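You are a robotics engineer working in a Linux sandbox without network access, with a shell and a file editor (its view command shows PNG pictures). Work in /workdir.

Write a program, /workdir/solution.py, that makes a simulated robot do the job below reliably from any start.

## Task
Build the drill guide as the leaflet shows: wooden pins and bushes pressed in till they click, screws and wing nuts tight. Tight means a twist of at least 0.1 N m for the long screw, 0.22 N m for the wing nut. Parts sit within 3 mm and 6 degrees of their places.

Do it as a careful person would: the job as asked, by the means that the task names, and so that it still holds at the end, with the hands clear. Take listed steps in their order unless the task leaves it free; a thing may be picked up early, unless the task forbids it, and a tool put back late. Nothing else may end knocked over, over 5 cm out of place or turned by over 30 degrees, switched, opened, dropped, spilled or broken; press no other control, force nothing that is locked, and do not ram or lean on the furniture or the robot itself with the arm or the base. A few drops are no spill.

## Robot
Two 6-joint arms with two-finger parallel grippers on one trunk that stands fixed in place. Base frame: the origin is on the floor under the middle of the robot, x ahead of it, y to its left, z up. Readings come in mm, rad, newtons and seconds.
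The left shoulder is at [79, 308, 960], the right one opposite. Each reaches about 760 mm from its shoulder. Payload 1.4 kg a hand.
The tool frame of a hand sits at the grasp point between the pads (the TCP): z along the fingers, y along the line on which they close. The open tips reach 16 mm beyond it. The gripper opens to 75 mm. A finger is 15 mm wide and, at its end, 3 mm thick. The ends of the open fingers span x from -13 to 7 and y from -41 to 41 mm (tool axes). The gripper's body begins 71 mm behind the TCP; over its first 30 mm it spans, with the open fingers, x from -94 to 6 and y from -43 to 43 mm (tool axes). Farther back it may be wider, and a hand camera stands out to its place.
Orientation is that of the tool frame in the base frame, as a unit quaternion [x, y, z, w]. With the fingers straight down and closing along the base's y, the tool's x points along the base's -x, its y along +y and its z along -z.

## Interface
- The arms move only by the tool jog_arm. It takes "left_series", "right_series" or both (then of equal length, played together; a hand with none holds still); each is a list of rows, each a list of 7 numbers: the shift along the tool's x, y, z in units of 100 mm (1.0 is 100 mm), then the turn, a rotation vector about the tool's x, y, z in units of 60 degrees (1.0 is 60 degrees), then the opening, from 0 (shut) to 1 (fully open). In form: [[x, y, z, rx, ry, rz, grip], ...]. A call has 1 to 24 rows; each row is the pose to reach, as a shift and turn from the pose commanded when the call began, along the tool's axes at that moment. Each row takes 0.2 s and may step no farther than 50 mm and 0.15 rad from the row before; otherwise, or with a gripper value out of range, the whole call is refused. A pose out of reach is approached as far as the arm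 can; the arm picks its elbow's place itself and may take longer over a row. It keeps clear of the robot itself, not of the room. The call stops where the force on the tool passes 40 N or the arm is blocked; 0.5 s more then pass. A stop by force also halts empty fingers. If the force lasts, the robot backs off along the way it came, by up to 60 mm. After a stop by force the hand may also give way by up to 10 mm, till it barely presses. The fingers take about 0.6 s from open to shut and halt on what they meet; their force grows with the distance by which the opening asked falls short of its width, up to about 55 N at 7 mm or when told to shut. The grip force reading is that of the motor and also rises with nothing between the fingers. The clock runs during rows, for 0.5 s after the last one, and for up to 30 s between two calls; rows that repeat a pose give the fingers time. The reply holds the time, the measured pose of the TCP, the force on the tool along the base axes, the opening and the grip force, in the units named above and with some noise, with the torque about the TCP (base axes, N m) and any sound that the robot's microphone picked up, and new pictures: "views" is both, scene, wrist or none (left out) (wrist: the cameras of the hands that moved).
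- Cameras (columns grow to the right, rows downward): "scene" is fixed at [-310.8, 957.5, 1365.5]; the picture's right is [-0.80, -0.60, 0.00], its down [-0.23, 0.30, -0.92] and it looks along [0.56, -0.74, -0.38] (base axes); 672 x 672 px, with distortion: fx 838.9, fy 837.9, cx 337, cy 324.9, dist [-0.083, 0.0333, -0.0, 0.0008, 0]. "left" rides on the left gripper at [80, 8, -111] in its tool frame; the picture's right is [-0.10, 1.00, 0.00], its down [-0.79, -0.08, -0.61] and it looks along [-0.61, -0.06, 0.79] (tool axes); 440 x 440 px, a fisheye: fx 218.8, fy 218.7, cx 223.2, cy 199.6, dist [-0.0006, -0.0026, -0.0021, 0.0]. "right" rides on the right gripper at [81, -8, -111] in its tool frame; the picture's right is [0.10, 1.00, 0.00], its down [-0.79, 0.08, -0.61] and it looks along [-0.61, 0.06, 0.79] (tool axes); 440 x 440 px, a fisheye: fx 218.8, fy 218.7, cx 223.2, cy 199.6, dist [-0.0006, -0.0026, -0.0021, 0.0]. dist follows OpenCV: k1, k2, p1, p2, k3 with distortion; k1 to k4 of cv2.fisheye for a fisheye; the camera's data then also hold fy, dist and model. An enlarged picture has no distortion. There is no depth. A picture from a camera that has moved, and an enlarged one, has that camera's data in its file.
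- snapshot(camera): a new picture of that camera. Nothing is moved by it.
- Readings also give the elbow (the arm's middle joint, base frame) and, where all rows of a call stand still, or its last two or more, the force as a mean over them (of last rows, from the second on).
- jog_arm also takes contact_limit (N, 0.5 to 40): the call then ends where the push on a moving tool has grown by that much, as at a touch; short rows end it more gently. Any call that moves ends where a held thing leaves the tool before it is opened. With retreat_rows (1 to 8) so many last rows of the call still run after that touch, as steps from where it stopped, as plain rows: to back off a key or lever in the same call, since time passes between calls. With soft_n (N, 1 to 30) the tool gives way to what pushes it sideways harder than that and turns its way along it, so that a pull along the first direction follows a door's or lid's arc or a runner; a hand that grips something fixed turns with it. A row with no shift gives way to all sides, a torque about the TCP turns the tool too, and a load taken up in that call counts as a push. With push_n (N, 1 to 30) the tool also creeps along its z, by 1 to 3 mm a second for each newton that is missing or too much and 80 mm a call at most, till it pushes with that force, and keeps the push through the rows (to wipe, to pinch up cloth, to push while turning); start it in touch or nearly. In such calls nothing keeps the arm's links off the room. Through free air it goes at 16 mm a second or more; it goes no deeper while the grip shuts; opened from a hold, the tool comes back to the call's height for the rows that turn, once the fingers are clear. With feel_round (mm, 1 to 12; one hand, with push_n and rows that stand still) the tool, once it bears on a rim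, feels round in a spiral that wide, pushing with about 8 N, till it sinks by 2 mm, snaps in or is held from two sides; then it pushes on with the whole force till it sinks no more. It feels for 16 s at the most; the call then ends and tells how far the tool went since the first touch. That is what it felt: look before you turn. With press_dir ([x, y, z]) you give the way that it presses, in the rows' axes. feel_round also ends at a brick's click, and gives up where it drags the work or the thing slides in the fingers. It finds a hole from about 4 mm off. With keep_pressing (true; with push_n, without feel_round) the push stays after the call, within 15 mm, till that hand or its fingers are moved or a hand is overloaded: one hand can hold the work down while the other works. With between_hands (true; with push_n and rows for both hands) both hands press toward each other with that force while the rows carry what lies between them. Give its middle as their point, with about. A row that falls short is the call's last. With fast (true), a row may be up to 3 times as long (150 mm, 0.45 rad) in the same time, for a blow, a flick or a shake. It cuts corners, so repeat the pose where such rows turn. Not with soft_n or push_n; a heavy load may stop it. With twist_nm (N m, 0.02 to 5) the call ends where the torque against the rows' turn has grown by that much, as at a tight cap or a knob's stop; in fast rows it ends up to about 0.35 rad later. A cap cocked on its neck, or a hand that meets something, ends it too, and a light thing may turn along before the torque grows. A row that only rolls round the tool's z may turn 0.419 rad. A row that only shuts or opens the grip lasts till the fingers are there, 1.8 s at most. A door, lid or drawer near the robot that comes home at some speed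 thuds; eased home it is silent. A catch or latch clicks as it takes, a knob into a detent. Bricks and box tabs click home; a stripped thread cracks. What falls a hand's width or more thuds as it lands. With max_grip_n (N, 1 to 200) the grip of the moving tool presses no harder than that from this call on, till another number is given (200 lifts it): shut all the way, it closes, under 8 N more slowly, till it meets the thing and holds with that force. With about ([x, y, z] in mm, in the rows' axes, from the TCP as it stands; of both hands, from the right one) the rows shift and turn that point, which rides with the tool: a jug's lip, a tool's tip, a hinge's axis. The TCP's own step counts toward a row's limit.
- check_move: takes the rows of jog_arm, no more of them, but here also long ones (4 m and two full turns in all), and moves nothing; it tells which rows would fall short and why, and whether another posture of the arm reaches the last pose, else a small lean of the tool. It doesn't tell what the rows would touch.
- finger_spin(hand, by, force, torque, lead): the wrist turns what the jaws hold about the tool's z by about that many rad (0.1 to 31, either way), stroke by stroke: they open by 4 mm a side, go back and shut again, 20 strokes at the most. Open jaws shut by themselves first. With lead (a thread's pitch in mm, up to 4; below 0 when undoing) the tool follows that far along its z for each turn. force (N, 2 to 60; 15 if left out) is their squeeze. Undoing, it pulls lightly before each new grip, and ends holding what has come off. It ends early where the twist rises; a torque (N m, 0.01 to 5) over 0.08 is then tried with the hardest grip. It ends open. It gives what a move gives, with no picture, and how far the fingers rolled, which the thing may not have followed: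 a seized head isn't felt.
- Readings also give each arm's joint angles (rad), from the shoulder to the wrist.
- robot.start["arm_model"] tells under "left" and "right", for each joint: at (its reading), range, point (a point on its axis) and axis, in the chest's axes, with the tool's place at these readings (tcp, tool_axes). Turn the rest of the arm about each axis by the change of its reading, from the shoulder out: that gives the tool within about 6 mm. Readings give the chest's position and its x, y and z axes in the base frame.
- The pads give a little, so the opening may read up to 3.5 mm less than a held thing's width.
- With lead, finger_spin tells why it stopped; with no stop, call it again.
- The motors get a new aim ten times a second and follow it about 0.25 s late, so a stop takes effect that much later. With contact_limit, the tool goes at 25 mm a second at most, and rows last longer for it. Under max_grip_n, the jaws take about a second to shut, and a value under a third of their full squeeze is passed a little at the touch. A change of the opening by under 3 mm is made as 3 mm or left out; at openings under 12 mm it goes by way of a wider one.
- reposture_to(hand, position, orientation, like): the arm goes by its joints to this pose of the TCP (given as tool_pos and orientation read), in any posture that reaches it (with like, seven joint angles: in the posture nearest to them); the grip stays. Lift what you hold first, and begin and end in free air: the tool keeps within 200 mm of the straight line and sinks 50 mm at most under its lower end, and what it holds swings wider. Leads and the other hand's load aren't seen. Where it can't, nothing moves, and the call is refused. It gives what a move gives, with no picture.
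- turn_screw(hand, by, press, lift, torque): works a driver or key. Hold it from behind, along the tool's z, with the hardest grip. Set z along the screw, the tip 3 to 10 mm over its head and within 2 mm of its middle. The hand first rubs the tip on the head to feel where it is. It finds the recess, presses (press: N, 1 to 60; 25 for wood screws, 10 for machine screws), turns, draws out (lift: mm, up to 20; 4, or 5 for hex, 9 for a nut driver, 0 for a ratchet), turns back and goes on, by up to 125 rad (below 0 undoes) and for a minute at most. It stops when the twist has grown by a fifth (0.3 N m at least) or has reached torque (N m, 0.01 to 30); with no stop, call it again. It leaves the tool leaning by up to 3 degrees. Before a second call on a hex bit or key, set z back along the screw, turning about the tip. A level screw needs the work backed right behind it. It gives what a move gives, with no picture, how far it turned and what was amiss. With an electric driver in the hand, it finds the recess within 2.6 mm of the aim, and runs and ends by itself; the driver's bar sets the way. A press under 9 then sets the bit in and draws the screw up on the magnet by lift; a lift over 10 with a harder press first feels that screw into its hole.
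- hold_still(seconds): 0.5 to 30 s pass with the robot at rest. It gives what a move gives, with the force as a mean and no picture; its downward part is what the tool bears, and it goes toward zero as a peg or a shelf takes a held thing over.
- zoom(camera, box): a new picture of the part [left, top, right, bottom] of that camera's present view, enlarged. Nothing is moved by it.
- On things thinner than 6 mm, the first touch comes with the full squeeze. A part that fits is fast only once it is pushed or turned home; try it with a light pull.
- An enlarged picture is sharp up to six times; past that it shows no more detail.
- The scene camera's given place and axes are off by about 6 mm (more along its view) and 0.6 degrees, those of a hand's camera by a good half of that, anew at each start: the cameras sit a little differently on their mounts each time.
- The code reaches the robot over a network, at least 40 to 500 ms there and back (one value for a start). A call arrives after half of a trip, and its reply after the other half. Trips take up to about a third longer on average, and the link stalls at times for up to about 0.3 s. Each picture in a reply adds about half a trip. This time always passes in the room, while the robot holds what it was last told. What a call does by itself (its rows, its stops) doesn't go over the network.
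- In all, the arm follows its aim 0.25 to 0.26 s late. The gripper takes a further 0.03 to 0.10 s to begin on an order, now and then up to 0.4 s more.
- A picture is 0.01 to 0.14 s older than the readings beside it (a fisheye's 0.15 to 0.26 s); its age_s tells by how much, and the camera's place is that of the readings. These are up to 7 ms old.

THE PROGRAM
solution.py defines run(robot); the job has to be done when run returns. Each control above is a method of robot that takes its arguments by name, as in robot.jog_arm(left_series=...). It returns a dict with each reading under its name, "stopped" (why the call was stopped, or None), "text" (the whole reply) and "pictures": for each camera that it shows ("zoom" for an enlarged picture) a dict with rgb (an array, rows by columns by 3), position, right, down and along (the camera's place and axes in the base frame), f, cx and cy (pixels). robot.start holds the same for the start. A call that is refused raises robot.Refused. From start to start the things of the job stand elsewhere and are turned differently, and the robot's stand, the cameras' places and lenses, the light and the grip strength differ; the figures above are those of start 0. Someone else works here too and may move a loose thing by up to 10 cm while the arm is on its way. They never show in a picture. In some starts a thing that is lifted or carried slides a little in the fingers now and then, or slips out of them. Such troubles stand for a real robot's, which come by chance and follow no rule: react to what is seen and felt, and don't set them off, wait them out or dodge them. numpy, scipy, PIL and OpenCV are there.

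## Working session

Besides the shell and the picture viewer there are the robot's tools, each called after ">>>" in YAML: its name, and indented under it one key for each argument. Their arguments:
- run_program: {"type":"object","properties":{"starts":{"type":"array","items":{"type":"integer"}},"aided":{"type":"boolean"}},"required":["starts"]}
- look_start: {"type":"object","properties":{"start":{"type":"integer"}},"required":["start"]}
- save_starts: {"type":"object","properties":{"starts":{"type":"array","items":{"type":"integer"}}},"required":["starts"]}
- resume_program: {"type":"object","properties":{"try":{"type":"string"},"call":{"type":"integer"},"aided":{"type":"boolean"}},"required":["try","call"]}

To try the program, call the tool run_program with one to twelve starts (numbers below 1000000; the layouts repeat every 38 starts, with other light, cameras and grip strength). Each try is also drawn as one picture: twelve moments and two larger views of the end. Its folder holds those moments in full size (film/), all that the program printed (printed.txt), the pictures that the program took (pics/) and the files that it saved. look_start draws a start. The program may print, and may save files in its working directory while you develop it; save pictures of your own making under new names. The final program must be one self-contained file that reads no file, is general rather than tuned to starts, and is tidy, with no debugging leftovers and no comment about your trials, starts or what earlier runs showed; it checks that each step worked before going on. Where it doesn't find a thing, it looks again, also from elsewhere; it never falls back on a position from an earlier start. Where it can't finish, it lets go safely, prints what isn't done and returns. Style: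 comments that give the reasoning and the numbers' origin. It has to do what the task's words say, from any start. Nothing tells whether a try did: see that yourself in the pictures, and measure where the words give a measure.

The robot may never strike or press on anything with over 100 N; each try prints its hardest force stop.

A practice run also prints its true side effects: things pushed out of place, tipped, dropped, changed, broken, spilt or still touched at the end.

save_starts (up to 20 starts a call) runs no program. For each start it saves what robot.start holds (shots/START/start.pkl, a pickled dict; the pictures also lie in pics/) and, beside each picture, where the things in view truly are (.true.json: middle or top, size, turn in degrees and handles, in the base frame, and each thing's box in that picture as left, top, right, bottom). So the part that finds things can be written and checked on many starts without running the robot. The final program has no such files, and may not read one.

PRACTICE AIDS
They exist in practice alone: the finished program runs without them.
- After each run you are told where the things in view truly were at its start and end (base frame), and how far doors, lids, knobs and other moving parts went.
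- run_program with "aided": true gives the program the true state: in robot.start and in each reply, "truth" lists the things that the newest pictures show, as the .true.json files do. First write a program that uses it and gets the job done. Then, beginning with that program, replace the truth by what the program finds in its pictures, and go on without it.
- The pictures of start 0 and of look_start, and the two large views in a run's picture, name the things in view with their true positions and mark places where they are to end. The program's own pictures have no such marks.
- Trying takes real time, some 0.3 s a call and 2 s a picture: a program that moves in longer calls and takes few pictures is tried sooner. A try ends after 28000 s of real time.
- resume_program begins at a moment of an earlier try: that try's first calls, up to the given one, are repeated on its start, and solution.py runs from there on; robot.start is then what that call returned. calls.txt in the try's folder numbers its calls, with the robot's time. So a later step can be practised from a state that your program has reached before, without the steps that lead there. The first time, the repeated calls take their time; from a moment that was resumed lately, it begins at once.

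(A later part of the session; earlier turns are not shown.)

```bash
cd /workdir; cat src/70_handling.py src/75_seating.py
```

```text
# ======================================================================================
# Taking and putting
# ======================================================================================

HOVER = 22.0  # mm over a grasp: the fingers do not hide the part yet
TIP = np.array([2.0, 0, 17])  # in the tool's frame: what touches first at a usual lean
SURE = 0.33  # the bare mat bears a part's edges out to 0.25 at the most
SLABS = ("board", "fence", "plate")


def slab_fit(solid, T, views, cover=(), reach=3.0, pivot=None):
    return fit(solid, T, views, freedom((3 * X, 3 * Y, 0.4 * Z), (0.02 * Z,)), reach, cover, pivot)


def look_at(cell, arm, thing):
    """Updates a part's pose from close by. False where it is not there."""
    if thing.kind in SLABS:
        view, cover = arm.snapshot(), neighbours(cell, thing, thing.middle)
        guesses = [thing.pose @ flat_pose(0, 0, 0, yaw) for yaw in np.radians((-3, -1.5, 0, 1.5, 3))]
        T = search(thing.solid, guesses, [view], grid(8, 1.5), cover, most=200)[0]
        T, support = slab_fit(thing.solid, T, [view], cover)
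    else:
        view = arm.close_up(place(thing.pose, thing.solid.corners), 12)
        T, support = recognise(cell, thing.kind, thing.middle, [view], view_grid(view, thing.middle, 9, 0.8, 0.55), thing)
    note("look", thing.kind, (view, thing.solid, T), support, place(T, thing.solid.middle) - thing.middle, tilt_of(T))
    if support > SURE:
        cell.move(thing, nearest_alike(thing.kind, T, thing.pose))
    return support > SURE


def come_down(arm, goal, floor):
    """Lowers the open hand to a grasp. Where a pad has to meet the part very low, it feels for the floor."""
    arm.follow(arm.line(shifted(goal, 4 * Z), 6))
    arm.trim(shifted(goal, 4 * Z), up=4.5)
    room = place(goal, finger_points(arm.opening))[:, 2].min() - floor
    pad = place(goal, 12 * Z)[2] - abs(goal[2, 1]) * arm.opening
    lower(arm, goal, room + 4 if pad - floor < 6.5 else 0, 1.8)
    if arm.bearing() - arm.free < 1.8:
        arm.trim(goal, 1.5, 1.8)
    elif np.hypot(*(goal - arm.pose())[:2, 3]) > 2:  # leaning fingers skid forward as they touch
        level = arm.pose()[2, 3] - goal[2, 3] + 0.7
        arm.relax()
        arm.trim(shifted(goal, level * Z), 1.5, 1.5, 3)


def lower(arm, goal, depth, most, touching=False):
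    """Goes down past `goal` by up to `depth`, holding its x and y, till something bears `most` N.

    Returns how far below the goal the tool has come. Unless it may be touching already, its
    first readings tell what force is read with nothing borne.
    """
    readings = [arm.bearing()]
    for _ in range(30):
        if not touching:
            arm.free = np.median(readings[:3])
        miss, load = goal[:3, 3] - arm.pose()[:3, 3], readings[-1] - arm.free
        sunk = miss[2] - FLEX * max(load, 0)
        note("lower", miss, load)
        if sunk > depth - 0.7 or load > most:
            break
        across = np.clip(miss * (0.7, 0.7, 0), -2, 2)
        # In free air a step of the aim goes straight down; in touch it has to be a straight force.
        stopped = (arm.nudge(push=min(1.5 + load / 3, 0.7 + most - load), wait=1) if load > 1.8
                   else arm.nudge(across - Z * min(depth - sunk + 0.5, 3.0 if sunk < 3 else 5.0), wait=1))
        if stopped:
            raise Trouble(f"the {arm.name} hand was stopped on its way down: {stopped}")
        readings.append(arm.bearing())
    return sunk


def rise(arm, height):
    """Straight up, slowly at first, as the fingers or the part may still be between things."""
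    start = arm.pose()
    steps = [shifted(start, Z * dz) for dz in np.arange(3, height + 1, 4.0)]
    return arm.follow([T for T in steps if arm.slack(T) > 0] or [start])


def take(cell, thing, grasp):
    """Takes a part with a planned grasp. False where the part turns out to lie otherwise."""
    arm, expected = grasp.arm, thing.pose
    arm.opening = grasp.opening
    cell.travel(arm, shifted(grasp.pose, HOVER * Z))
    if not look_at(cell, arm, thing):
        raise Lost(thing, "is not where it was seen")
    goal = thing.pose @ inverse(expected) @ grasp.pose
    if gap(goal, grasp.pose)[0] > 8 or gap(goal, grasp.pose)[1] > 0.12 or np.isinf(cramp(cell.obstacles(thing), arm, shifted(goal, 1.5 * Z), arm.opening)):
        return False
    come_down(arm, goal, floor_at(cell, thing.middle[None], thing)[0])
    before = arm.pose()
    # Shut in two steps, the fingers do not flick away a part that they have caught badly.
    width = arm.grip(grasp.width - 6)
    if arm.opening and width > grasp.width - 4:
        width = arm.grip(0)
    note("grip", width, grasp.width, (inverse(goal) @ before)[:3, 3], (inverse(before) @ arm.pose())[:3, 3])
    if not grasp.width - 4 < width < grasp.width + 2.5:
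        thing.failures += 1
        let_go(cell, arm, grasp.opening)
        return False
    # The pads centre the part; along and across them it is where the hand came to rest.
    arm.held, arm.hold = thing, pose((inverse(blend(before, arm.pose(), 0.5)) @ goal)[:3, 3] * (1, 0, 1)) @ grasp.hold
    arm.span, arm.taken_from = width, thing.pose
    rise(arm, 28)
    return True


def let_go(cell, arm, opening):
    """Opens the fingers and gets clear. If one is under the part, it is first drawn out like a spatula."""
    arm.relax()
    under = abs(arm.pose()[2, 1]) > 0.7
    arm.grip(arm.width() + 6 if under else opening)
    if arm.held:
        arm.held.pose, arm.held = arm.pose() @ arm.hold, None
    if under:
        arm.follow([shifted(arm.pose(), unit(arm.pose()[:3, 2] * (1, 1, 0)) * -way) for way in range(4, 25, 4)])
    rise(arm, HOVER)


def put_down(cell, arm, target, opening):
    """Sets the held part down on a level top, by touch. One that has slipped may hang lower than is known."""
    thing = arm.held
    doubt = 14 * thing.lost
    cell.travel(arm, shifted(target @ inverse(arm.hold), (10 + doubt) * Z))
    if not thing.lost:
        look_in_hand(arm, arm.snapshot() if thing.kind in SLABS else arm.close_up(place(arm.pose() @ arm.hold, thing.solid.corners), 12))
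    goal = target @ inverse(arm.hold)
    arm.follow(arm.line(shifted(goal, (4 + doubt) * Z), 3))
    lower(arm, goal, 10 + doubt, 2.2 + WEIGHTS.get(thing.kind, 0))
    let_go(cell, arm, opening)
    if thing.kind in RIGHTS_ITSELF and tilt_of(thing.pose) < 35:
        thing.pose = swung(thing.pose, thing.pose[:3, 3], unit(np.cross(thing.pose[:3, 2], Z)) * np.radians(tilt_of(thing.pose)))
    thing.pose = let_down(cell, thing.kind, thing.pose, thing)


def look_in_hand(arm, view, afresh=True):
    """Updates the hold from a picture.

    afresh: the part has been carried, so it may have slid down or turned between the pads.
    """
    solid, T = arm.held.solid, view.tool @ arm.hold
    closing, pad = view.tool[:3, 1], place(view.tool, 11 * Z)
    level = unit(np.cross(closing, Z))
    shifts = (2 * Z, 2.5 * unit(pad - view.eye)) if afresh else ()
    free = freedom((*shifts, 0.6 * level, 0.5 * closing), (0.015 * closing, 0.015 * level, 0.02 * Z))
    guesses = [(T, 0)]
    if afresh:
        slides = np.array([up * Z + side * closing for up in np.arange(-7, 7.1, 0.5) for side in (-1, -0.5, 0, 0.5, 1)])
        guesses += [(search(solid, [swung(T, pad, closing * angle)], [view], slides, most=200)[0], 0.02 + 0.6 * abs(angle))
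                    for angle in (0, -0.06, 0.06, -0.13, 0.13)]
    fits = [(*fit(solid, guess, [view], free, 1.2 if afresh else 0.6, pivot=pad), doubt) for guess, doubt in guesses]
    T, support, _ = max(fits, key=lambda result: result[1] - result[2])
    note("in hand", arm.held.kind, (view, solid, T), support, (T - view.tool @ arm.hold)[:3, 3], np.degrees(turn_vector(inverse(arm.hold) @ inverse(view.tool) @ T)))
    if support < 0.25:
        raise Lost(arm.held, "does not sit in the fingers as it was taken")
    arm.hold = inverse(view.tool) @ T


# ======================================================================================
# Setting a part into its seat
# ======================================================================================

class Seat:
    """Where a part belongs, in the board's frame.

    travel: how far it goes down after it has met the rim of its hole, or the top of its peg.
    caught: from that depth on it cannot tip out any more. early: how much sooner than at the
    bottom the hand may let go.
    """

    def __init__(self, kind, position, travel, caught, early, push=6):
        self.kind, self.local, self.travel, self.caught, self.early = kind, pose(position), travel, caught, early
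        self.push, self.entered, self.depth = push, 3.5 if kind in SLABS else 1.3, travel - early + 2

    def poses(self, cell):
        """All poses in which the part is right."""
        T = cell.board.pose @ self.local
        return T @ SPINS if self.kind in ROUND or self.kind == "wing nut" else np.array(flips(self.kind, T))

    def places(self, cell, thing):
        return Places(cell, thing, self.poses(cell), early=self.early,
                      measure=turning_strain if self.kind == "wing nut" else fine_strain)


# The leaflet's steps 2 to 10, in its order.
SEATS = ([Seat("pin", (40, y, 9), 12, 5, 2, 14) for y in (48, -48)]
         + [Seat("fence", (40, 0, 21), 32, 8, 1, 8), Seat("plate", (30, 0, 41), 12, 5, 1, 9)]
         + [Seat("screw", (40, y, 15), 38, 8, 24) for y in (80, -80)]
         + [Seat("red bush" if i % 2 else "blue bush", (17, 96 - 32 * i, 43), 10, 5, 0) for i in range(7)]
         + [Seat("stop block", (0, y, 21), 29, 14, 1) for y in (155, -155)]
         + [Seat("washer", (0, y, 41), 9, 3, 4) for y in (155, -155)]
         + [Seat("wing nut", (0, y, 43), 7, 1.5, 3) for y in (155, -155)]
         + [Seat("index pin", (41, 0, 43), 10, 4, 2)])
ON_PLATE = ("screw", "blue bush", "red bush", "index pin")


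def sight_work(cell, kind, views, point, reach=7.0):
    """Fits what a part of this kind is set onto; the whole work is moved with it.

    Only what is rigid with the part's seat is fitted; all else just hides things.
    Its height is left as it is: the arm knows that better than a picture's scale tells it.
    Returns how well the pictures bear the fit out.
    """
    rigid = ("plate",) if kind in ON_PLATE else ("board", "pin", "fence")
    members = [thing for thing in cell.things if thing.kind in rigid and (thing.seat or thing.kind == "board")]
    solid = Solid.joined([(thing.solid, inverse(members[0].pose) @ thing.pose) for thing in members])
    solid.middle = place(inverse(members[0].pose), point)
    arm = views[0].arm
    if arm.held:
        arm.held.pose = views[0].tool @ arm.hold
    cover = [(thing.solid, thing.pose) for thing in cell.things if thing not in members
             and np.linalg.norm(thing.middle - point) < thing.solid.radius + 90]
    T = search(solid, [members[0].pose], views, view_grid(views[-1], point, reach, reach / 8, 0), cover, most=200)[0]
    T, support = fit(solid, T, views, freedom((3 * X, 3 * Y), (0.012 * Z,)), max(reach / 4, 0.8), cover)
    note("work", kind, (views[-1], solid, T), support, place(T, solid.middle) - point, np.degrees(heading(T[:3, 0])))
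    if support > 0.45:
        cell.move(members[0], T)
    return support


class Setting:
    """A held part on its way into its seat, where it is to lie in the pose `target`."""

    def __init__(self, cell, arm, seat, target):
        self.cell, self.arm, self.seat, self.thing = cell, arm, seat, arm.held
        self.board = cell.board
        self.local = inverse(self.board.pose) @ target
        self.touch = 2.2 + WEIGHTS.get(seat.kind, 0)  # N

    def entry(self):
        """The part's pose where it meets the rim of its hole, or the top of its peg."""
        return shifted(self.board.pose @ self.local, self.seat.travel * Z)

    def mouth(self):
        """The tool's pose for that."""
        return self.entry() @ inverse(self.arm.hold)

    def picture(self):
        return self.arm.close_up(place(self.arm.pose() @ self.arm.hold, self.thing.solid.corners), 16)

    def first_look(self, offset):
        self.cell.travel(self.arm, shifted(self.mouth(), offset))
        views = [self.arm.snapshot()] + ([] if self.thing.kind in SLABS else [self.picture()])
        look_in_hand(self.arm, views[-1])
        sight_work(self.cell, self.thing.kind, views, self.entry()[:3, 3])

    def feel_level(self):
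        """Sets the part down beside its seat, to learn where along the camera's ray it is held.

        One camera cannot tell a part that is lower from one that is nearer; a touch can.
        """
        arm, obstacles = self.arm, self.cell.obstacles()
        # Only across the ray is the part's place sure enough for it to miss the hole.
        across = unit(np.cross((self.entry() - self.mouth() @ arm.eye())[:3, 3], Z))
        aside = max(6 * across, -6 * across, key=lambda v: obstacles.around(arm, shifted(self.mouth(), v), arm.width()))
        self.first_look(14 * Z + aside)
        beside = shifted(self.mouth(), aside)
        arm.follow(arm.line(shifted(beside, 6 * Z), 6))
        arm.trim(shifted(beside, 6 * Z), 1.5, 5)
        depth = lower(arm, beside, 10, self.touch)
        ray = (beside @ arm.hold - beside @ arm.eye())[:3, 3]
        note("felt", depth, arm.bearing() - arm.free)
        arm.hold = inverse(beside) @ shifted(beside @ arm.hold, ray / ray[2] * depth)

    def try_mouth(self):
        """Comes down on the seat from just above. Returns how deep the part goes at a light touch."""
        arm = self.arm
        if self.thing.kind in SLABS:
            # A slab would hide the pins, so it is looked at on their near side.
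            self.first_look(12 * Z - 42 * self.board.pose[:3, 0])
            arm.follow(arm.line(shifted(self.mouth(), 8 * Z), 8))
        else:
            arm.follow([shifted(arm.pose(), 4 * Z), shifted(self.mouth(), 4 * Z)])
            view = self.picture()
            look_in_hand(arm, view, afresh=False)
            sight_work(self.cell, self.thing.kind, [view], self.entry()[:3, 3], 3)
        arm.trim(shifted(self.mouth(), 4 * Z), 0.7, 5, 3)
        depth = lower(arm, self.mouth(), self.seat.depth, self.touch)
        note("hop", (arm.pose() - self.mouth())[:3, 3], depth)
        return depth

    def catch_thread(self):
        """Turns a nut on the stud's end under a light push, then tries it with a light pull."""
        arm, start, obstacles = self.arm, self.arm.pose(), self.cell.obstacles()
        stroke = [swung(start, (start @ arm.hold)[:3, 3], -Z * np.radians(STEP * i)) for i in range(24)]
        stroke[1:] = itertools.takewhile(lambda T: arm.slack(T) > 0.05 and obstacles.around(arm, T, 40) > 0, stroke[1:])
        arm.send([arm.aim_for(T, push=3) for T in stroke], twist_nm=0.4)
        end = arm.pose()
        arm.follow([shifted(end, height * Z) for height in (3, 6, 9)])  # 9 mm pull with about 3 N
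        note("caught", len(stroke), (end - start)[:3, 3], (arm.pose() - end)[:3, 3], arm.bearing() - arm.free, (self.picture(),))
        if arm.pose()[2, 3] < end[2, 3] + 4:
            arm.follow([end])
            return True
        arm.follow([shifted(T, 9 * Z) for T in stroke[::-1]])
        return False

    def set_in(self):
        """Returns whether the part has gone in so far that it cannot tip out.

        The arm is too soft to slide a part to its hole (it sticks, then jumps), so each try
        comes from above.
        """
        if self.thing.kind not in SLABS:
            self.feel_level()
        for _ in range(6):
            depth = self.try_mouth()
            if self.thing.kind == "wing nut":
                if self.catch_thread():
                    return True
                continue
            if depth > self.seat.entered:
                depth = lower(self.arm, self.mouth(), self.seat.depth, self.seat.push, touching=True)
                note("pushed", (self.arm.pose() - self.mouth())[:3, 3], depth, (self.picture(),))
            if self.seat.entered < depth < self.seat.caught:
                self.arm.wiggle(5, 9)
                depth = lower(self.arm, self.mouth(), self.seat.depth, self.seat.push, touching=True)
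                note("wiggled", (self.arm.pose() - self.mouth())[:3, 3], depth, (self.picture(),))
            if depth > self.seat.caught:
                return True
        return False


def reach_for(cell, point, tip, opening, *without, onward=0 * Z):
    """The arm, and its pose, that most easily puts a point of the tool on a point of the bench and moves on from there."""
    obstacles, best = cell.obstacles(*without), (np.inf, None, None)
    axes = [hand_axes(yaw, lean) for yaw in range(-120, 121, 15) for lean in range(-15, 61, 5)]
    tools = np.array([pose(point - R @ tip, R) for R in axes])
    for arm in cell.arms:
        costs = (strain(arm, tools) + strain(arm, pose(onward) @ tools)) / 2
        for i in np.argsort(costs)[:60]:
            if costs[i] < best[0]:
                best = min(best, (costs[i] + cramp(obstacles, arm, tools[i], opening), arm, tools[i]), key=lambda b: b[0])
    if best[1] is None:
        raise Trouble(f"no hand gets at the place {point.round()}")
    return best[1:]


def measure(cell, arm, thing):
    """How high (mm) a part stands over its seat, and how well the picture shows it there."""
    board, seat = cell.board, thing.seat
    local = inverse(board.pose) @ nearest_alike(thing.kind, board.pose @ seat.local, thing.pose)
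    view = arm.snapshot() if thing.kind in SLABS else arm.close_up(place(board.pose @ local, thing.solid.corners), 14)
    sight_work(cell, thing.kind, [view], place(board.pose @ local, seat.travel * Z))
    home, cover = board.pose @ local, neighbours(cell, thing, thing.middle)
    turns = np.radians(np.arange(-90, 90, 7.5) if thing.kind == "wing nut" else [0])
    T = search(thing.solid, [home @ flat_pose(0, 0, 0, yaw) for yaw in turns], [view], np.outer(np.arange(-2, seat.travel + 1, 0.4), Z), cover, most=200)[0]
    free = freedom((3 * Z, 0.3 * X, 0.3 * Y), (0.02 * X, 0.02 * Y, 0.05 * Z))
    T, support = fit(thing.solid, T, [view], free, 1, cover, pivot=home[:3, 3] + seat.travel * Z)
    note("high", thing.kind, (view, thing.solid, T), support, (T - home)[:3, 3])
    if support > SURE:
        thing.pose = T
    return (thing.pose - home)[2, 3], support


def press(cell, thing, force):
    """Presses on a part's top with the fingertips, till it clicks or bears `force`. Returns its height then."""
    # The tips stand either side of a bush's bore and of a stud.
    opening, tip = {"blue bush": 9, "red bush": 9, "stop block": 14, "washer": 14}.get(thing.kind, 0), TIP

    def top():
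        return place(thing.pose, thing.solid.high[2] * Z)

    arm, T = reach_for(cell, top(), tip, opening, thing)
    arm.opening = 24
    cell.travel(arm, shifted(T, 12 * Z))
    measure(cell, arm, thing)
    arm.grip(opening)
    T = shifted(T, top() - place(T, tip))
    arm.follow(arm.line(shifted(T, 3 * Z), 4))
    arm.trim(shifted(T, 3 * Z), 1.0, 5)
    lower(arm, T, 8, 2.2)
    arm.heard = ""
    for _ in range(16):
        load = arm.bearing() - arm.free
        note("push", (arm.pose() - T)[:3, 3], load)
        # The robot stops a push at 40 N, but a quarter of a second late: a last quick step gets past that.
        step = force + 1.5 - load if load > 28 else min(4, force + 1.5 - load)
        if "snap" in arm.heard or load > force or arm.nudge(push=step, rows=2, wait=0):
            break
    note("pressed", (arm.close_up([top(), top() - 20 * Z], 16),))
    arm.follow([blend(arm.pose(), shifted(T, 12 * Z), share) for share in (0.3, 0.6, 1)])
    arm.grip(24)
    thing.clicked = "snap" in arm.heard
    return measure(cell, arm, thing)[0]
```

```bash
cd /workdir; cat src/85_board.py src/88_search.py src/90_job.py
```

```text
# ======================================================================================
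# Drawing the board into reach
# ======================================================================================

STUDS = np.array([(0, 155, 38), (0, -155, 38)], float)  # where the pads take them, in the board's frame
FINGER_ROOM = 16.0  # mm beside a slab: for a finger, its play and the error of putting down


def beyond_reach(cell, T):
    """By how much (mm) the worst seat is beyond easy reach with the board at T.

    Up to 515 mm from its foot an arm leans its hand by under 15 degrees; to turn it by half a
    turn there, as a nut needs, it has to be nearer.
    """
    seats = place(T, [seat.local[:3, 3] for seat in SEATS])
    distances = np.min([np.hypot(*(seats - arm.base())[:, :2].T) for arm in cell.arms], 0)
    return (distances - [480 if seat.kind == "wing nut" else 515 for seat in SEATS]).max()


def work_place(cell):
    """Where the board is to stand: no nearer than it has to be, and by a way clear of racks and washers."""
    room, board = distance_plan(FURNITURE + [lathe((36, z), x=x, y=y) for x, y, z in WASHER_PLACES]), cell.board

    def clear(T):
        return all(read_plan(room, place(blend(board.pose, T, share), board.solid.skin)).min() > 12 for share in (1, 0.75, 0.5))

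    poses = [flat_pose(x, y, MAT) for x in range(395, 580, 5) for y in range(-180, -30, 5)]
    return min(filter(clear, poses), default=board.pose,
               key=lambda T: max(beyond_reach(cell, T), 0) + 0.1 * gap(T, board.pose)[0])


def towed(T, stud, point):
    """The board's pose once a stud is drawn to a point: the other end follows like a trailer's axle."""
    for hitch in np.linspace(place(T, stud), point, 12):
        T = flat_pose(0, 0, MAT, heading((hitch - place(T, stud * (1, -1, 1))) * np.sign(stud[1])) - np.pi / 2)
        T = shifted(T, (hitch - place(T, stud)) * (1, 1, 0))
    return T


def free_pull(cell, stud, goal):
    """The shift by which a stud can be drawn towards its place before the board is askew or near something."""
    board, riders = cell.board, cell.on_board()
    room = np.minimum(distance_plan([piece for thing in cell.things if thing not in riders for piece in thing.pieces]),
                      distance_plan(FURNITURE) + FINGER_ROOM - 6)
    least = min(read_plan(room, place(board.pose, board.solid.skin)).min() - 1, FINGER_ROOM)
    most = max(abs(heading(board.pose[:3, 0])), np.radians(9))
    start, shift = place(board.pose, stud), np.zeros(3)
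    for point in np.linspace(start, place(goal, stud), 50):
        T = towed(board.pose, stud, point)
        if abs(heading(T[:3, 0])) > most + 0.001 or read_plan(room, place(T, board.solid.skin)).min() < least:
            break
        shift = (point - start) * (1, 1, 0)
    return shift


def pull(cell, stud, shift):
    """Draws the board along by one of its studs."""
    board, pad = cell.board, 10 * Z
    start = place(board.pose, stud)
    arm, T = reach_for(cell, start, pad, 22, onward=shift)
    arm.opening = 22
    cell.travel(arm, shifted(T, 30 * Z))
    if not look_at(cell, arm, board):
        raise Lost(board, "is not where it was seen")
    there = shifted(T, place(board.pose, stud) - start)
    arm.follow(arm.line(there, 5))
    arm.trim(there, 1.5, 3)
    if 4 < arm.grip(0) < 10:
        # The aim is a little high: the board's end had better hang in the fingers than be pressed on the mat.
        end = shifted(T, shift + 2 * Z)
        if not arm.follow(arm.line(end, 6)):
            arm.trim(end, 2.5, 6, 2)
        note("pulled", shift, (arm.pose() - end)[:3, 3], arm.width(), arm.read("contact_force"))
        arm.follow([shifted(arm.pose(), Z * min(T[2, 3] - arm.pose()[2, 3], 0))])
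        cell.move(board, towed(board.pose, stud, place(arm.pose(), pad)))
    let_go(cell, arm, 26)
    if not look_at(cell, arm, board):
        raise Lost(board, "has not followed the hand")


def clear_away(cell, corners):
    """Takes the small parts off a stretch of the mat."""
    room = distance_plan([corners])
    for thing in cell.loose():
        on_mat = np.vstack(thing.pieces)[:, 2].min() < MAT + 5
        if on_mat and read_plan(room, np.vstack(thing.pieces)).min() < FINGER_ROOM + 2:
            move_to(cell, thing, stands_aside(cell, thing, thing.pose))


def front_place(cell, slab, y):
    """The free place for a slab that is nearest the mat's front edge, if that gains 10 mm; else None."""
    others = [piece for other in cell.things if other.kind in SLABS and other is not slab for piece in other.pieces]
    room, half = distance_plan(others + FURNITURE), slab.solid.high[0]
    for x in np.arange(MAT_X[0] - 5 + half, slab.pieces[0][:, 0].max() - half - 10, 2):
        if read_plan(room, place(flat_pose(x, y, MAT), slab.solid.skin)).min() > FINGER_ROOM:
            return flat_pose(x, y, MAT)
    return None


def make_way(cell, goal):
    """Moves the plate or the fence out of the board's way. False where neither can give more room.

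    The plate fits on the board, before the pins and best between the studs; the fence does not.
    """
    slabs = [slab for kind in ("plate", "fence") for slab in cell.all(kind) if slab not in cell.on_board()]
    options = [(slab, cell.board.pose @ pose((-39, y, 21))) for slab in slabs if slab.kind == "plate" for y in (0, -80, 80)]
    options += [(slab, front_place(cell, slab, goal[1, 3])) for slab in slabs]
    for slab, T in options:
        if T is not None and slab_in_reach(cell, T):
            clear_away(cell, place(T, slab.solid.corners))
            if move_to(cell, slab, Places(cell, slab, flips(slab.kind, T))):
                return True
    return False


def slab_in_reach(cell, T):
    """A slab is gripped across, so the hand cannot lean forward to reach it: 510 mm ahead is the limit."""
    return T[0, 3] - np.mean([arm.base()[0] for arm in cell.arms]) < 510


def bring_board(cell):
    """Draws the board to where the hands can work on it, or as far as the fence lying before it needs.

    While the fence's seat is in reach, fence and plate are left lying: built in, they are out of the way.
    """
    board, goal = cell.board, work_place(cell)
    if beyond_reach(cell, board.pose) < max(beyond_reach(cell, goal), 0) + 20:
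        return
    way = np.vstack([place(T, board.solid.corners) for T in (board.pose, goal)])
    cell.lane = [np.vstack([way, place(goal, board.solid.corners) * (0, 1, 1) + X * MAT_X[0]])]
    for _ in range(24):
        if np.linalg.norm(place(board.pose, STUDS) - place(goal, STUDS), axis=1).max() < 10:
            break
        clear_away(cell, np.vstack([place(T, board.solid.corners) for T in (board.pose, goal)]))
        stud, shift = max(((stud, free_pull(cell, stud, goal)) for stud in STUDS), key=lambda pair: np.linalg.norm(pair[1]))
        if np.linalg.norm(shift) > 7:
            pull(cell, stud, shift)
        elif slab_in_reach(cell, board.pose @ pose((65, 0, 0))) or not make_way(cell, goal):
            break
    cell.lane = []


# ======================================================================================
# Looking for what is missing
# ======================================================================================

def look_from(cell, point, height, swing=0):
    """Brings the nearer hand over a point, turned aside by `swing` degrees. Returns its arm."""
    arm = min(cell.arms, key=lambda arm: np.linalg.norm(point - arm.base()))
    arm.opening = 75
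    T = cell.viewpoint(arm, *(point + height * Z), np.degrees(heading(point - arm.base())) + swing, 10)
    if T is None:
        raise Trouble(f"no camera gets a view of the place {point.round()}")
    cell.travel(arm, T)
    return arm


def views_round(cell, point):
    """Pictures of all within 12 cm of a point. The camera trails the fingers, so they go beyond it."""
    points = [np.clip(point + (x, y, 0), (400, -490, MAT), (600, 400, MAT)) for x, y in ((-10, 0), (40, 75), (110, 0), (40, -75))]
    return [look_from(cell, point, 110).snapshot() for point in points]


def slab_guesses(cell, slab, views):
    """Rough poses of a slab: by its colour or its holes, and where it last was."""
    if slab.kind == "plate":
        found = [find_pattern(view, dark_spots(view), PLATE_HOLES, top + 12, 9) for view in views for top in (MAT, MAT + 21)]
        rough = [commonest([T for T, *_ in filter(None, found)])] if any(found) else []
    else:
        rough = [T for T in [find_slab(views, slab.kind)] if T is not None]
    return [settle_slab(slab.kind, T, views) for T in rough + [slab.pose]]


def look_for(cell, thing, views):
    """Moves a thing to where the pictures show one that is not known. Each such place is checked from close by."""
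    if thing.kind in SLABS:
        guesses = slab_guesses(cell, thing, views)
    else:
        guesses = [found.pose for found in find_parts(cell, thing.kind, 4, views, on_slabs=True)]
    for T in guesses:
        cell.move(thing, T)
        if look_at(cell, look_from(cell, thing.middle, 100 if thing.kind in SLABS else 45), thing):
            thing.lost = False
            return True
    return False


def find_again(cell, thing):
    """Looks round a lost thing's last place, then everywhere. A part that is not found is struck off."""
    if thing is not cell.board:
        cell.things.remove(thing)
    if not (look_for(cell, thing, views_round(cell, thing.middle)) or look_for(cell, thing, tour(cell))):
        raise Trouble(f"the {thing.kind} is nowhere to be seen")
    if thing is not cell.board:
        cell.things.append(thing)


def next_part(cell, seat):
    """The loose part that is likely to get to a seat most easily. If none is known, one is looked for."""
    things = [thing for thing in cell.all(seat.kind) if not thing.seat]
    if not things:
        things = [Thing(seat.kind, cell.board.pose)]
        if not look_for(cell, things[0], tour(cell)):
            raise Trouble(f"no {seat.kind} is to be seen")
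        cell.things += things
    goal = place(cell.board.pose, seat.local[:3, 3])
    return min(things, key=lambda thing: 200 * thing.failures + 2 * min(tilt_of(thing.pose), 90) + np.linalg.norm(thing.middle - goal))


# ======================================================================================
# The job
# ======================================================================================

def take_stock(cell):
    """Calibrates the arms and finds the parts. Pins and washers are first looked for in their holders."""
    cell.things = []
    for arm in cell.arms:
        arm.errors = 0 * arm.errors
        arm.anchor()
    views, fingers = survey(cell)
    poses = calibrate(cell, views, fingers)
    if "board" not in poses:
        raise Trouble("the board is nowhere to be seen")
    cell.things = [Thing(kind, T) for kind, T in poses.items()]
    cell.things += [Thing("pin", pose(point)) for point in PIN_PLACES] + [Thing("washer", pose(point)) for point in WASHER_PLACES]
    # The plainest first: what is known is left out of the search for the rest.
    for kind in ("stop block", "blue bush", "red bush", "index pin", "wing nut", "screw"):
        cell.things += find_parts(cell, kind, sum(seat.kind == kind for seat in SEATS), views)
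    note("stock", -1, [(t.kind, *t.middle.round().tolist(), round(tilt_of(t.pose))) for t in cell.things], cell)


def height_in_seat(cell, thing, arm=None):
    """How high a part stands over its seat. It is looked at from several sides before it counts as lost."""
    for swing in (0, -40, 40) if arm is None else (None, 0, -40, 40):
        if swing is not None:
            arm = look_from(cell, thing.middle, 45, swing)
        height, support = measure(cell, arm, thing)
        if support > SURE:
            return height
    thing.seat = None
    raise Lost(thing, "is not in its seat")


def put_in(cell, seat):
    """Sets a part loosely into a seat. Returns the part, and the arm that is over it."""
    thing = next_part(cell, seat)
    arm, target = deliver(cell, thing, seat)
    setting, arm.heard = Setting(cell, arm, seat, target), ""
    if not (setting.set_in() or setting.set_in()):
        thing.failures += 1
        raise Trouble(f"the {seat.kind} does not go in")
    let_go(cell, arm, arm.width() + 12)
    thing.seat, thing.clicked, thing.failures = seat, "snap" in arm.heard, 0
    thing.pose = nearest_alike(seat.kind, cell.board.pose @ seat.local, thing.pose)
    return thing, arm


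def build_in(cell, seat):
    """Fills a seat and makes its part fast. Called again after trouble, it goes on where it was."""
    seated = [(thing, None) for thing in cell.things if thing.seat is seat]
    thing, arm = seated[0] if seated else put_in(cell, seat)
    height = height_in_seat(cell, thing, arm)
    if seat.kind == "screw":
        done = tighten_screw(cell, thing)
    elif seat.kind == "wing nut":
        done = tighten_nut(cell, thing)
    elif seat.kind == "pin" or "bush" in seat.kind:
        height = height if thing.clicked else press(cell, thing, min(32 + 7 * thing.failures, 46))
        # A click may have gone unheard: a part that lies flush after three hard pushes is home.
        done = thing.clicked or thing.failures >= 2 and height < 1
    else:
        done = height < 1.5 or press(cell, thing, min(12 + 8 * thing.failures, 28)) < 2.5
    if not done:
        thing.failures += 1
        raise Trouble(f"the {seat.kind} is not home")


def free_hands(cell):
    """Puts down what the hands hold, and opens them where they are shut on something fixed."""
    for arm in cell.arms:
        thing = arm.held
        if thing and arm.width() < 1.5:
            thing.pose, thing.lost, arm.held = let_down(cell, thing.kind, arm.pose() @ arm.hold, thing), True, None
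        if arm.held:
            set_aside(cell, arm)
        elif arm.opening == 0:
            let_go(cell, arm, arm.width() + 12)


def persist(cell, robot, step, *arguments):
    """Does a step. After trouble the hands are freed, lost things are found, and it is begun anew."""
    for _ in range(10):
        try:
            free_hands(cell)
            for thing in [thing for thing in cell.things if thing.lost]:
                find_again(cell, thing)
            step(cell, *arguments)
            return True
        except (Trouble, robot.Refused) as trouble:
            print(f"Trouble: {trouble}")
            note("TROUBLE", trouble)
    return False


def stand_clear(cell):
    for arm in cell.arms:
        cell.park(arm)


def run(robot):
    cell, undone = Cell(robot), list(SEATS)
    if persist(cell, robot, take_stock):
        for seat in SEATS:
            # The board is drawn near before the first step, and again once fence and plate are on it.
            if seat is SEATS[0] or seat is SEATS[4]:
                persist(cell, robot, bring_board)
            if not persist(cell, robot, build_in, seat):
                break
            undone.remove(seat)
            note("DONE", SEATS.index(seat), seat.kind, cell)
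    for thing in cell.things:
        thing.lost = False
    persist(cell, robot, stand_clear)
    print(f"Not done: {', '.join(seat.kind for seat in undone)}." if undone else "The drill guide is built.")
```

```bash
cd /workdir; cat src/80_staging.py src/78_turning.py; cat dev/notes.sh dev/calls.sh dev/rec.py
```

```text
# ======================================================================================
# Getting a part into a hand that can build it in
# ======================================================================================

# Tilts (degrees) from which a part settles upright when it is let go: at most 60 % of what would tip it.
RIGHTS_ITSELF = {"wing nut": (0, -14, 14, -28, 28), "blue bush": (0, -7, 7), "red bush": (0, -7, 7)}


def free_spots(cell, thing):
    """Places for a small part on the mat or on the board's near strip, and how crowded or risky each is."""
    board = cell.board
    pieces = [place(other.pose, part) for other in cell.things if other is not thing for part in other.solid.parts
              if part is not board.solid.parts[0]] + FURNITURE + cell.lane
    on_mat = block(np.arange(MAT_X[0] + 45, 600, 25), np.arange(MAT_Y[0] + 60, MAT_Y[1] - 30, 25), (MAT,))
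    on_board = place(board.pose, block((-38,), np.arange(-100, 101, 25), (21,)))
    rooms = read_plan(distance_plan(pieces + board.pieces), on_mat), read_plan(distance_plan(pieces), on_board)
    points, room = np.vstack([on_mat, on_board]), np.concatenate(rooms) - thing.solid.radius
    brink = np.maximum(1 - (points[:, 0] - MAT_X[0]) / 100, 0)  # what rolls off the table is gone for good
    return points[room > 8], (2 * np.maximum(1 - room / 40, 0) ** 2 + 4 * brink ** 2)[room > 8]


def upright_stands(cell, thing, seat):
    """Places where a part may stand and wait, each costed by how easily it then gets to its seat."""
    points, crowding = free_spots(cell, thing)
    goal = seat.poses(cell)[:1, :3, 3]
    costs = crowding + np.min([ease(arm, points) + ease(arm, goal, fine_strain) for arm in cell.arms], 0)
    good = np.argsort(costs)[:60]
    poses, totals = [], []
    for tilt, yaw in itertools.product(RIGHTS_ITSELF.get(thing.kind, (0,)), range(0, 360, 30)):
        T = resting(cell, thing.kind, points[0], tilt, yaw, thing)
        poses += [shifted(T, point - points[0]) for point in points[good]]
        totals += list(costs[good] + abs(tilt) / 12)
    return Places(cell, thing, poses, totals, early=1.5 * (thing.kind == "wing nut"))


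def lying_stands(cell, thing, places):
    """Places where a part may lie and wait, each costed by the grasp that then takes it to `places`.

    Its heading matters: a block has to end square to the fence, and a part that is to end
    upright has to be taken with the hand leaning far over.
    """
    points, crowding = free_spots(cell, thing)
    shape = resting(cell, thing.kind, Z * TABLE, {"screw": 86, "stop block": 0}.get(thing.kind, 90), 0, thing)
    moves = np.array([flat_pose(*(point - Z * TABLE), yaw) for point in points for yaw in np.arange(24) * np.pi / 12])
    tools, parts, widths, costs = candidates(Thing(thing.kind, shape), (0,))
    usable = np.nonzero((costs < 0.7) & (lowest_of_hand(tools, widths) > TABLE + 0.3))[0]
    onward = []
    for arm in cell.arms:
        holds = [(i, inverse(tools[i]) @ parts[i]) for i in usable]
        holds.sort(key=lambda pair: costs[pair[0]] + places.bounds(arm, pair[1]).min())
        options = ((arm, i, costs[i] + places.best(arm, hold, widths[i] + 6)[0]) for i, hold in holds[:80])
        onward += itertools.islice((option for option in options if np.isfinite(option[2])), 8)
    if not onward:
        return None
    totals = np.array([np.where(places.obstacles.under_body(moves @ tools[i]), cost + strain(arm, moves @ tools[i]), np.inf)
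                       for arm, i, cost in onward]) + np.repeat(crowding, 24)
    fetching = np.min([ease(arm, points) + ease(arm, thing.middle[None]) for arm in cell.arms], 0)
    good = np.argsort(totals.min(0) + np.repeat(fetching, 24))[:500]

    def later(n):
        k = good[n // 2]
        arm, i, _ = onward[totals[:, k].argmin()]
        return cramp(places.obstacles, arm, moves[k] @ tools[i], widths[i] + 10)

    # Rolled over it lies the same, but can be put there from another hold.
    poses = [moves[k] @ shape @ flat_pose(0, 0, 0, roll) for k in good for roll in (0, np.pi)]
    return Places(cell, thing, poses, np.repeat(totals.min(0)[good], 2), later=later)


def stands_aside(cell, thing, lying):
    """Places for a part that is only to be out of the way: upright if that can be, else as in the pose `lying`."""
    points, crowding = free_spots(cell, thing)
    costs = crowding + np.min([ease(arm, points) + ease(arm, thing.middle[None]) for arm in cell.arms], 0)
    good, poses, totals = np.argsort(costs)[:25], [], []
    upright = [] if thing.kind in ("pin", "screw") else [(np.eye(4), 0)]
    for (T, cost), spin in itertools.product(upright + [(lying, 3)], SPINS[::2]):
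        T = let_down(cell, thing.kind, pose(points[0], spin[:3, :3] @ T[:3, :3]) @ pose(-thing.solid.middle), thing)
        poses += [shifted(T, point - points[0]) for point in points[good]]
        totals += list(costs[good] + cost)
    return Places(cell, thing, poses, totals, early=2)


def set_aside(cell, arm):
    """Puts the held part down wherever its hold allows. A slab goes back to where it lay."""
    thing, target = arm.held, None
    thing.pose = arm.pose() @ arm.hold
    if thing.kind not in SLABS:
        target = stands_aside(cell, thing, arm.taken_from).best(arm, arm.hold, arm.width() + 6)[1]
    put_down(cell, arm, arm.taken_from if target is None else target, arm.width() + 10)


def move_to(cell, thing, places):
    """Takes a part and puts it down in one of the places. False where no hand can do that."""
    for _ in range(6):
        grasp = choose_grasp(cell, thing, places) or choose_grasp(cell, thing, places, SKEWS)
        if grasp is None:
            return False
        if take(cell, thing, grasp):
            put_down(cell, grasp.arm, places.best(grasp.arm, grasp.hold, grasp.width + 6)[1], grasp.width + 10)
            thing.failures = 0
            if not look_at(cell, grasp.arm, thing):
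                raise Lost(thing, "does not lie as it was put down")
            return True
    raise Trouble(f"the {thing.kind} could not be taken")


def free_up(cell, thing):
    """For a part that cannot be got any farther: moves it as it lies, or else a neighbour that hems it in."""
    room = distance_plan(thing.pieces)
    near = sorted((other for other in cell.loose() if read_plan(room, other.middle) < 70), key=lambda other: read_plan(room, other.middle))
    for other in near:
        if move_to(cell, other, stands_aside(cell, other, other.pose)):
            break


def plan(cell, thing, seat, moves, skews=(0,)):
    """The next move of a part: a grasp, its places, and whether they are the seat. None if there is none.

    moves: how often it has been put down already. Each time makes another one less welcome.
    """
    options, bother = [], 2.5 + 3 * moves - 2 * thing.failures

    def consider(places, extra, last=False):
        grasp = places and choose_grasp(cell, thing, places, skews)
        if grasp:
            options.append((grasp.cost + extra, grasp, places, last))

    def wanting(level):
        return not options or min(option[0] for option in options) > level

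    places = seat.places(cell, thing)
    consider(places, 0, last=True)
    if thing.kind not in SLABS + ("screw", "stop block") and wanting(bother):
        places = upright_stands(cell, thing, seat)
        consider(places, bother)
        bother += 2.5
    if thing.kind not in SLABS + ("washer",) and wanting(bother + 5):
        consider(lying_stands(cell, thing, places), bother)
    note("plan", thing.kind, thing.middle, round(tilt_of(thing.pose)), [(round(float(o[0]), 1), o[1].arm.name[0], round(lean_of(o[1].pose)), o[3]) for o in options])
    return min(options, key=lambda option: option[0])[1:] if options else None


def deliver(cell, thing, seat):
    """Brings a part, by as many moves as it takes, into the fingers that will set it in.

    Returns that arm, and the pose in which it can best set the part in.
    """
    moves = 0
    for _ in range(12):
        step = plan(cell, thing, seat, moves) or plan(cell, thing, seat, moves, SKEWS)
        if step is None:
            free_up(cell, thing)
            step = plan(cell, thing, seat, moves)
        if step is None:
            thing.failures += 1
            raise Trouble(f"no hand gets the {thing.kind} at {thing.middle.round()} to its seat")
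        grasp, places, last = step
        if take(cell, thing, grasp):
            arm = grasp.arm
            target = places.best(arm, arm.hold if last else grasp.hold, grasp.width + 6)[1]
            if target is None:
                set_aside(cell, arm)
            elif last:
                return arm, target
            else:
                put_down(cell, arm, target, grasp.width + 12)
            moves, thing.failures = moves + 1, 0
    raise Trouble(f"the {thing.kind} could not be taken")



# ======================================================================================
# Turning screws and nuts
# ======================================================================================

STEP = 7.5  # degrees of a stroke per row: half a turn is one call


def stroke_for(cell, thing, centre, opening, span, tip=TIP):
    """The arm and the tool poses of an easy clockwise stroke of the fingertips round a point.

    The more the hand leans, the farther it reaches, but the less of its pads is on the part.
    """
    obstacles, best = cell.obstacles(thing), (-np.inf, None, None)
    for arm, lean in itertools.product(cell.arms, (10, 16, 22, 28)):
        tools = np.array([pose(centre - R @ tip, R) for R in (hand_axes(yaw, lean) for yaw in np.arange(200, -200, -STEP))])
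        slacks = arm.slack(tools)
        free = [slack > 0.08 and obstacles.around(arm, shifted(T, 3 * Z), opening) > 0.2 for T, slack in zip(tools, slacks)]
        for first in range(len(tools)):
            count = min((free[first:] + [False]).index(False), round(span / STEP) + 1)
            worth = count - lean + 10 * min(slacks[first:first + count].min(initial=1), 0.3)
            if count > 5 and worth > best[0]:
                best = worth, arm, tools[first:first + count]
    if best[1] is None:
        raise Trouble(f"no hand can turn the {thing.kind}")
    return best[1:]


def tighten_screw(cell, thing):
    """Turns a screw by its head, with the fingertips on the plate, till it will go no farther.

    The pads slip on the head at about 0.14 N m. That is over the twist that is asked and
    does the thread no harm, so the screw is tight once strokes meet 0.1 N m from their start.
    """
    under_head = place(cell.board.pose @ thing.seat.local, 38 * Z)
    arm, tools = stroke_for(cell, thing, under_head, 20, 160)
    arm.opening = 24
    cell.travel(arm, shifted(tools[0], 20 * Z))
    measure(cell, arm, thing)
    tools = pose(place(cell.board.pose @ thing.seat.local, 38 * Z) - under_head) @ tools
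    arm.opening = 20
    arm.follow(arm.line(shifted(tools[0], 7 * Z), 5))
    arm.trim(shifted(tools[0], 7 * Z), up=4)
    tools = pose(-Z * lower(arm, tools[0], 5, 1.8)) @ tools
    pressed, turned, stops = pose(-1.5 * Z) @ tools, 0, 0
    while stops < 3 and turned < 9 * 360:
        width = arm.grip(0)
        stopped = arm.follow(pressed[1:], wait=0, twist_nm=0.1)
        reached = int(np.argmin([gap(arm.pose(), T)[1] for T in tools]))
        note("stroke", turned, width, reached, (arm.pose() - tools[reached])[:3, 3], arm.bearing(), bool(stopped))
        turned, stops = turned + STEP * reached, (stops + 1 if stopped else 0)
        if stopped:
            arm.follow(pressed[reached:reached + 4])
        arm.grip(20)
        arm.follow(pressed[reached::-1])
        if arm.pose()[2, 3] > tools[0][2, 3] + 1:
            lower(arm, tools[0], 0.5, 1.8)
    rise(arm, 20)
    return stops >= 3 and measure(cell, arm, thing)[0] < 2


def tighten_nut(cell, thing):
    """Turns a wing nut down till it takes about 0.45 N m, twice what is asked.

    The fingers shut on the hub and drive the wings with their edges, which they meet 25 degrees
    past square. Where the hand cannot go back so far, shutting them turns the nut on by itself.
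    """
    board, tip = cell.board, np.array([-1.0, 0, 17])
    centre = place(board.pose @ thing.seat.local, 5 * Z)
    arm, tools = stroke_for(cell, thing, centre, 48, 180, tip)
    span, first = STEP * (len(tools) - 1), shifted(tools[0], -centre)

    def tool(angle, height):
        axis = place(board.pose @ thing.seat.local, (5 + height) * Z)
        return swung(shifted(first, axis), axis, -Z * np.radians(angle))

    def sweep(start, end, height):
        return [tool(angle, height) for angle in np.linspace(start, end, int(np.ceil(abs(end - start) / STEP)) + 2)[1:]]

    def turned(T):
        return (np.degrees(heading(first[:3, 1]) - heading(T[:3, 1])) + 90) % 360 - 90

    arm.opening = 50
    cell.travel(arm, tool(0, 26))
    for _ in range(20):  # the thread takes five turns
        height, support = measure(cell, arm, thing)
        if support < SURE:
            raise Trouble("the wing nut does not show on its stud")
        angle = np.clip((turned(thing.pose) + 110 + 45) % 180 - 45, 0, span)
        arm.follow(sweep(0, angle, height + 5))
        arm.trim(tool(angle, height), 1.2, 2, 3)
        width = arm.grip(0)
        arm.follow(sweep(angle, span, height - 0.5), wait=1, twist_nm=0.3)
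        start = angle  # DEV
        angle = turned(arm.pose())
        while arm.twist() < 0.58 and angle < span - 3:  # the roll joint's friction is 0.1 N m of that
            angle += 6
            arm.follow([tool(angle, height - 0.5)])
        tight = arm.twist() >= 0.58
        note("stroke", height, support, start, width, angle, (arm.pose() - tool(angle, height))[:3, 3], arm.bearing(), arm.twist(), arm.read("ft_torque")[2], arm.width())
        arm.follow([arm.pose()])
        arm.grip(50)
        arm.follow(sweep(turned(arm.pose()), 0, height + 8))
        if tight:
            break
    rise(arm, 20)
    return tight and measure(cell, arm, thing)[0] < 2


#!/bin/bash
# notes.sh RUN FROM TO [exclude-regex]: the notes between two call numbers
grep NOTE /workdir/runs/$1/log.txt | sed 's/  NOTE //; s/np.float64//g; s/  */ /g; s/\[ /[/g; s/ \]/]/g' | awk -v a=$2 -v b=$3 '{n=substr($1,2)+0; if(n>=a&&n<=b)print}' | grep -Ev "^\[[0-9]+\] (${4:-lower|push }|stock)" | cut -c1-${W:-170}
#!/bin/bash
# calls.sh RUN FROM TO
grep -v NOTE /workdir/runs/$1/log.txt | awk -v a=$2 -v b=$3 '$1>=a&&$1<=b' | sed "s/jog_arm //; s/ {} / /; s/ T=\[[^]]*\]//; s/, / /g; s/{}//; s/-0.0/0/g; s/\.0\b//g" | cut -c1-${W:-150}
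"""dev-only proxy: counts calls, keeps truth, saves state"""
import pickle,os,sys,time
import numpy as np
class Rec:
    def __init__(s,robot,n0=0):
        s.r=robot; s.start=robot.start; s.Refused=robot.Refused; s.n=n0; s.time=0; s.truth=list(robot.start.get('truth') or []); s.log=open('log.txt','a')
    def __getattr__(s,name):
        if name.startswith('__'): raise AttributeError(name)
        f=getattr(s.r,name)
        def call(**kw):
            r=f(**kw); s.n+=1; s.time=r.get('time') or s.time
            if r.get('truth'): s.truth+=r['truth']; s.last_truth=r['truth']
            h='left' if 'left_series' in kw or kw.get('hand')=='left' or kw.get('camera')=='left' else 'right'
            if name not in('snapshot','zoom'):
                opt={k:v for k,v in kw.items() if 'series' not in k}; rows=kw.get(h+'_series',[])
                extra={k:v for k,v in r.items() if not k.startswith(('left_','right_','chest')) and k not in('text','pictures','time','truth') and v is not None}
                s.log.write(f"{s.n} {name} {h[0]} n={len(rows)} {np.round(np.array(rows[-1])*[100,100,100,60,60,60,75],1).tolist() if rows else ''} {opt} -> t={r.get('time')} p={r.get(h+'_tool_pos')} F={r.get(h+'_contact_force')} T={r.get(h+'_ft_torque')} w={r.get(h+'_gripper_width')}/{r.get(h+'_grasp_force')} {extra}\n")
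            else: s.log.write(f"{s.n} {name} {h[0]}\n")
            s.log.flush(); return r
        return call
    def __getstate__(s): return {'n':s.n}
    def __setstate__(s,d): s.__dict__.update(d)
def save(obj,name): pickle.dump(obj,open(name,'wb'))
```

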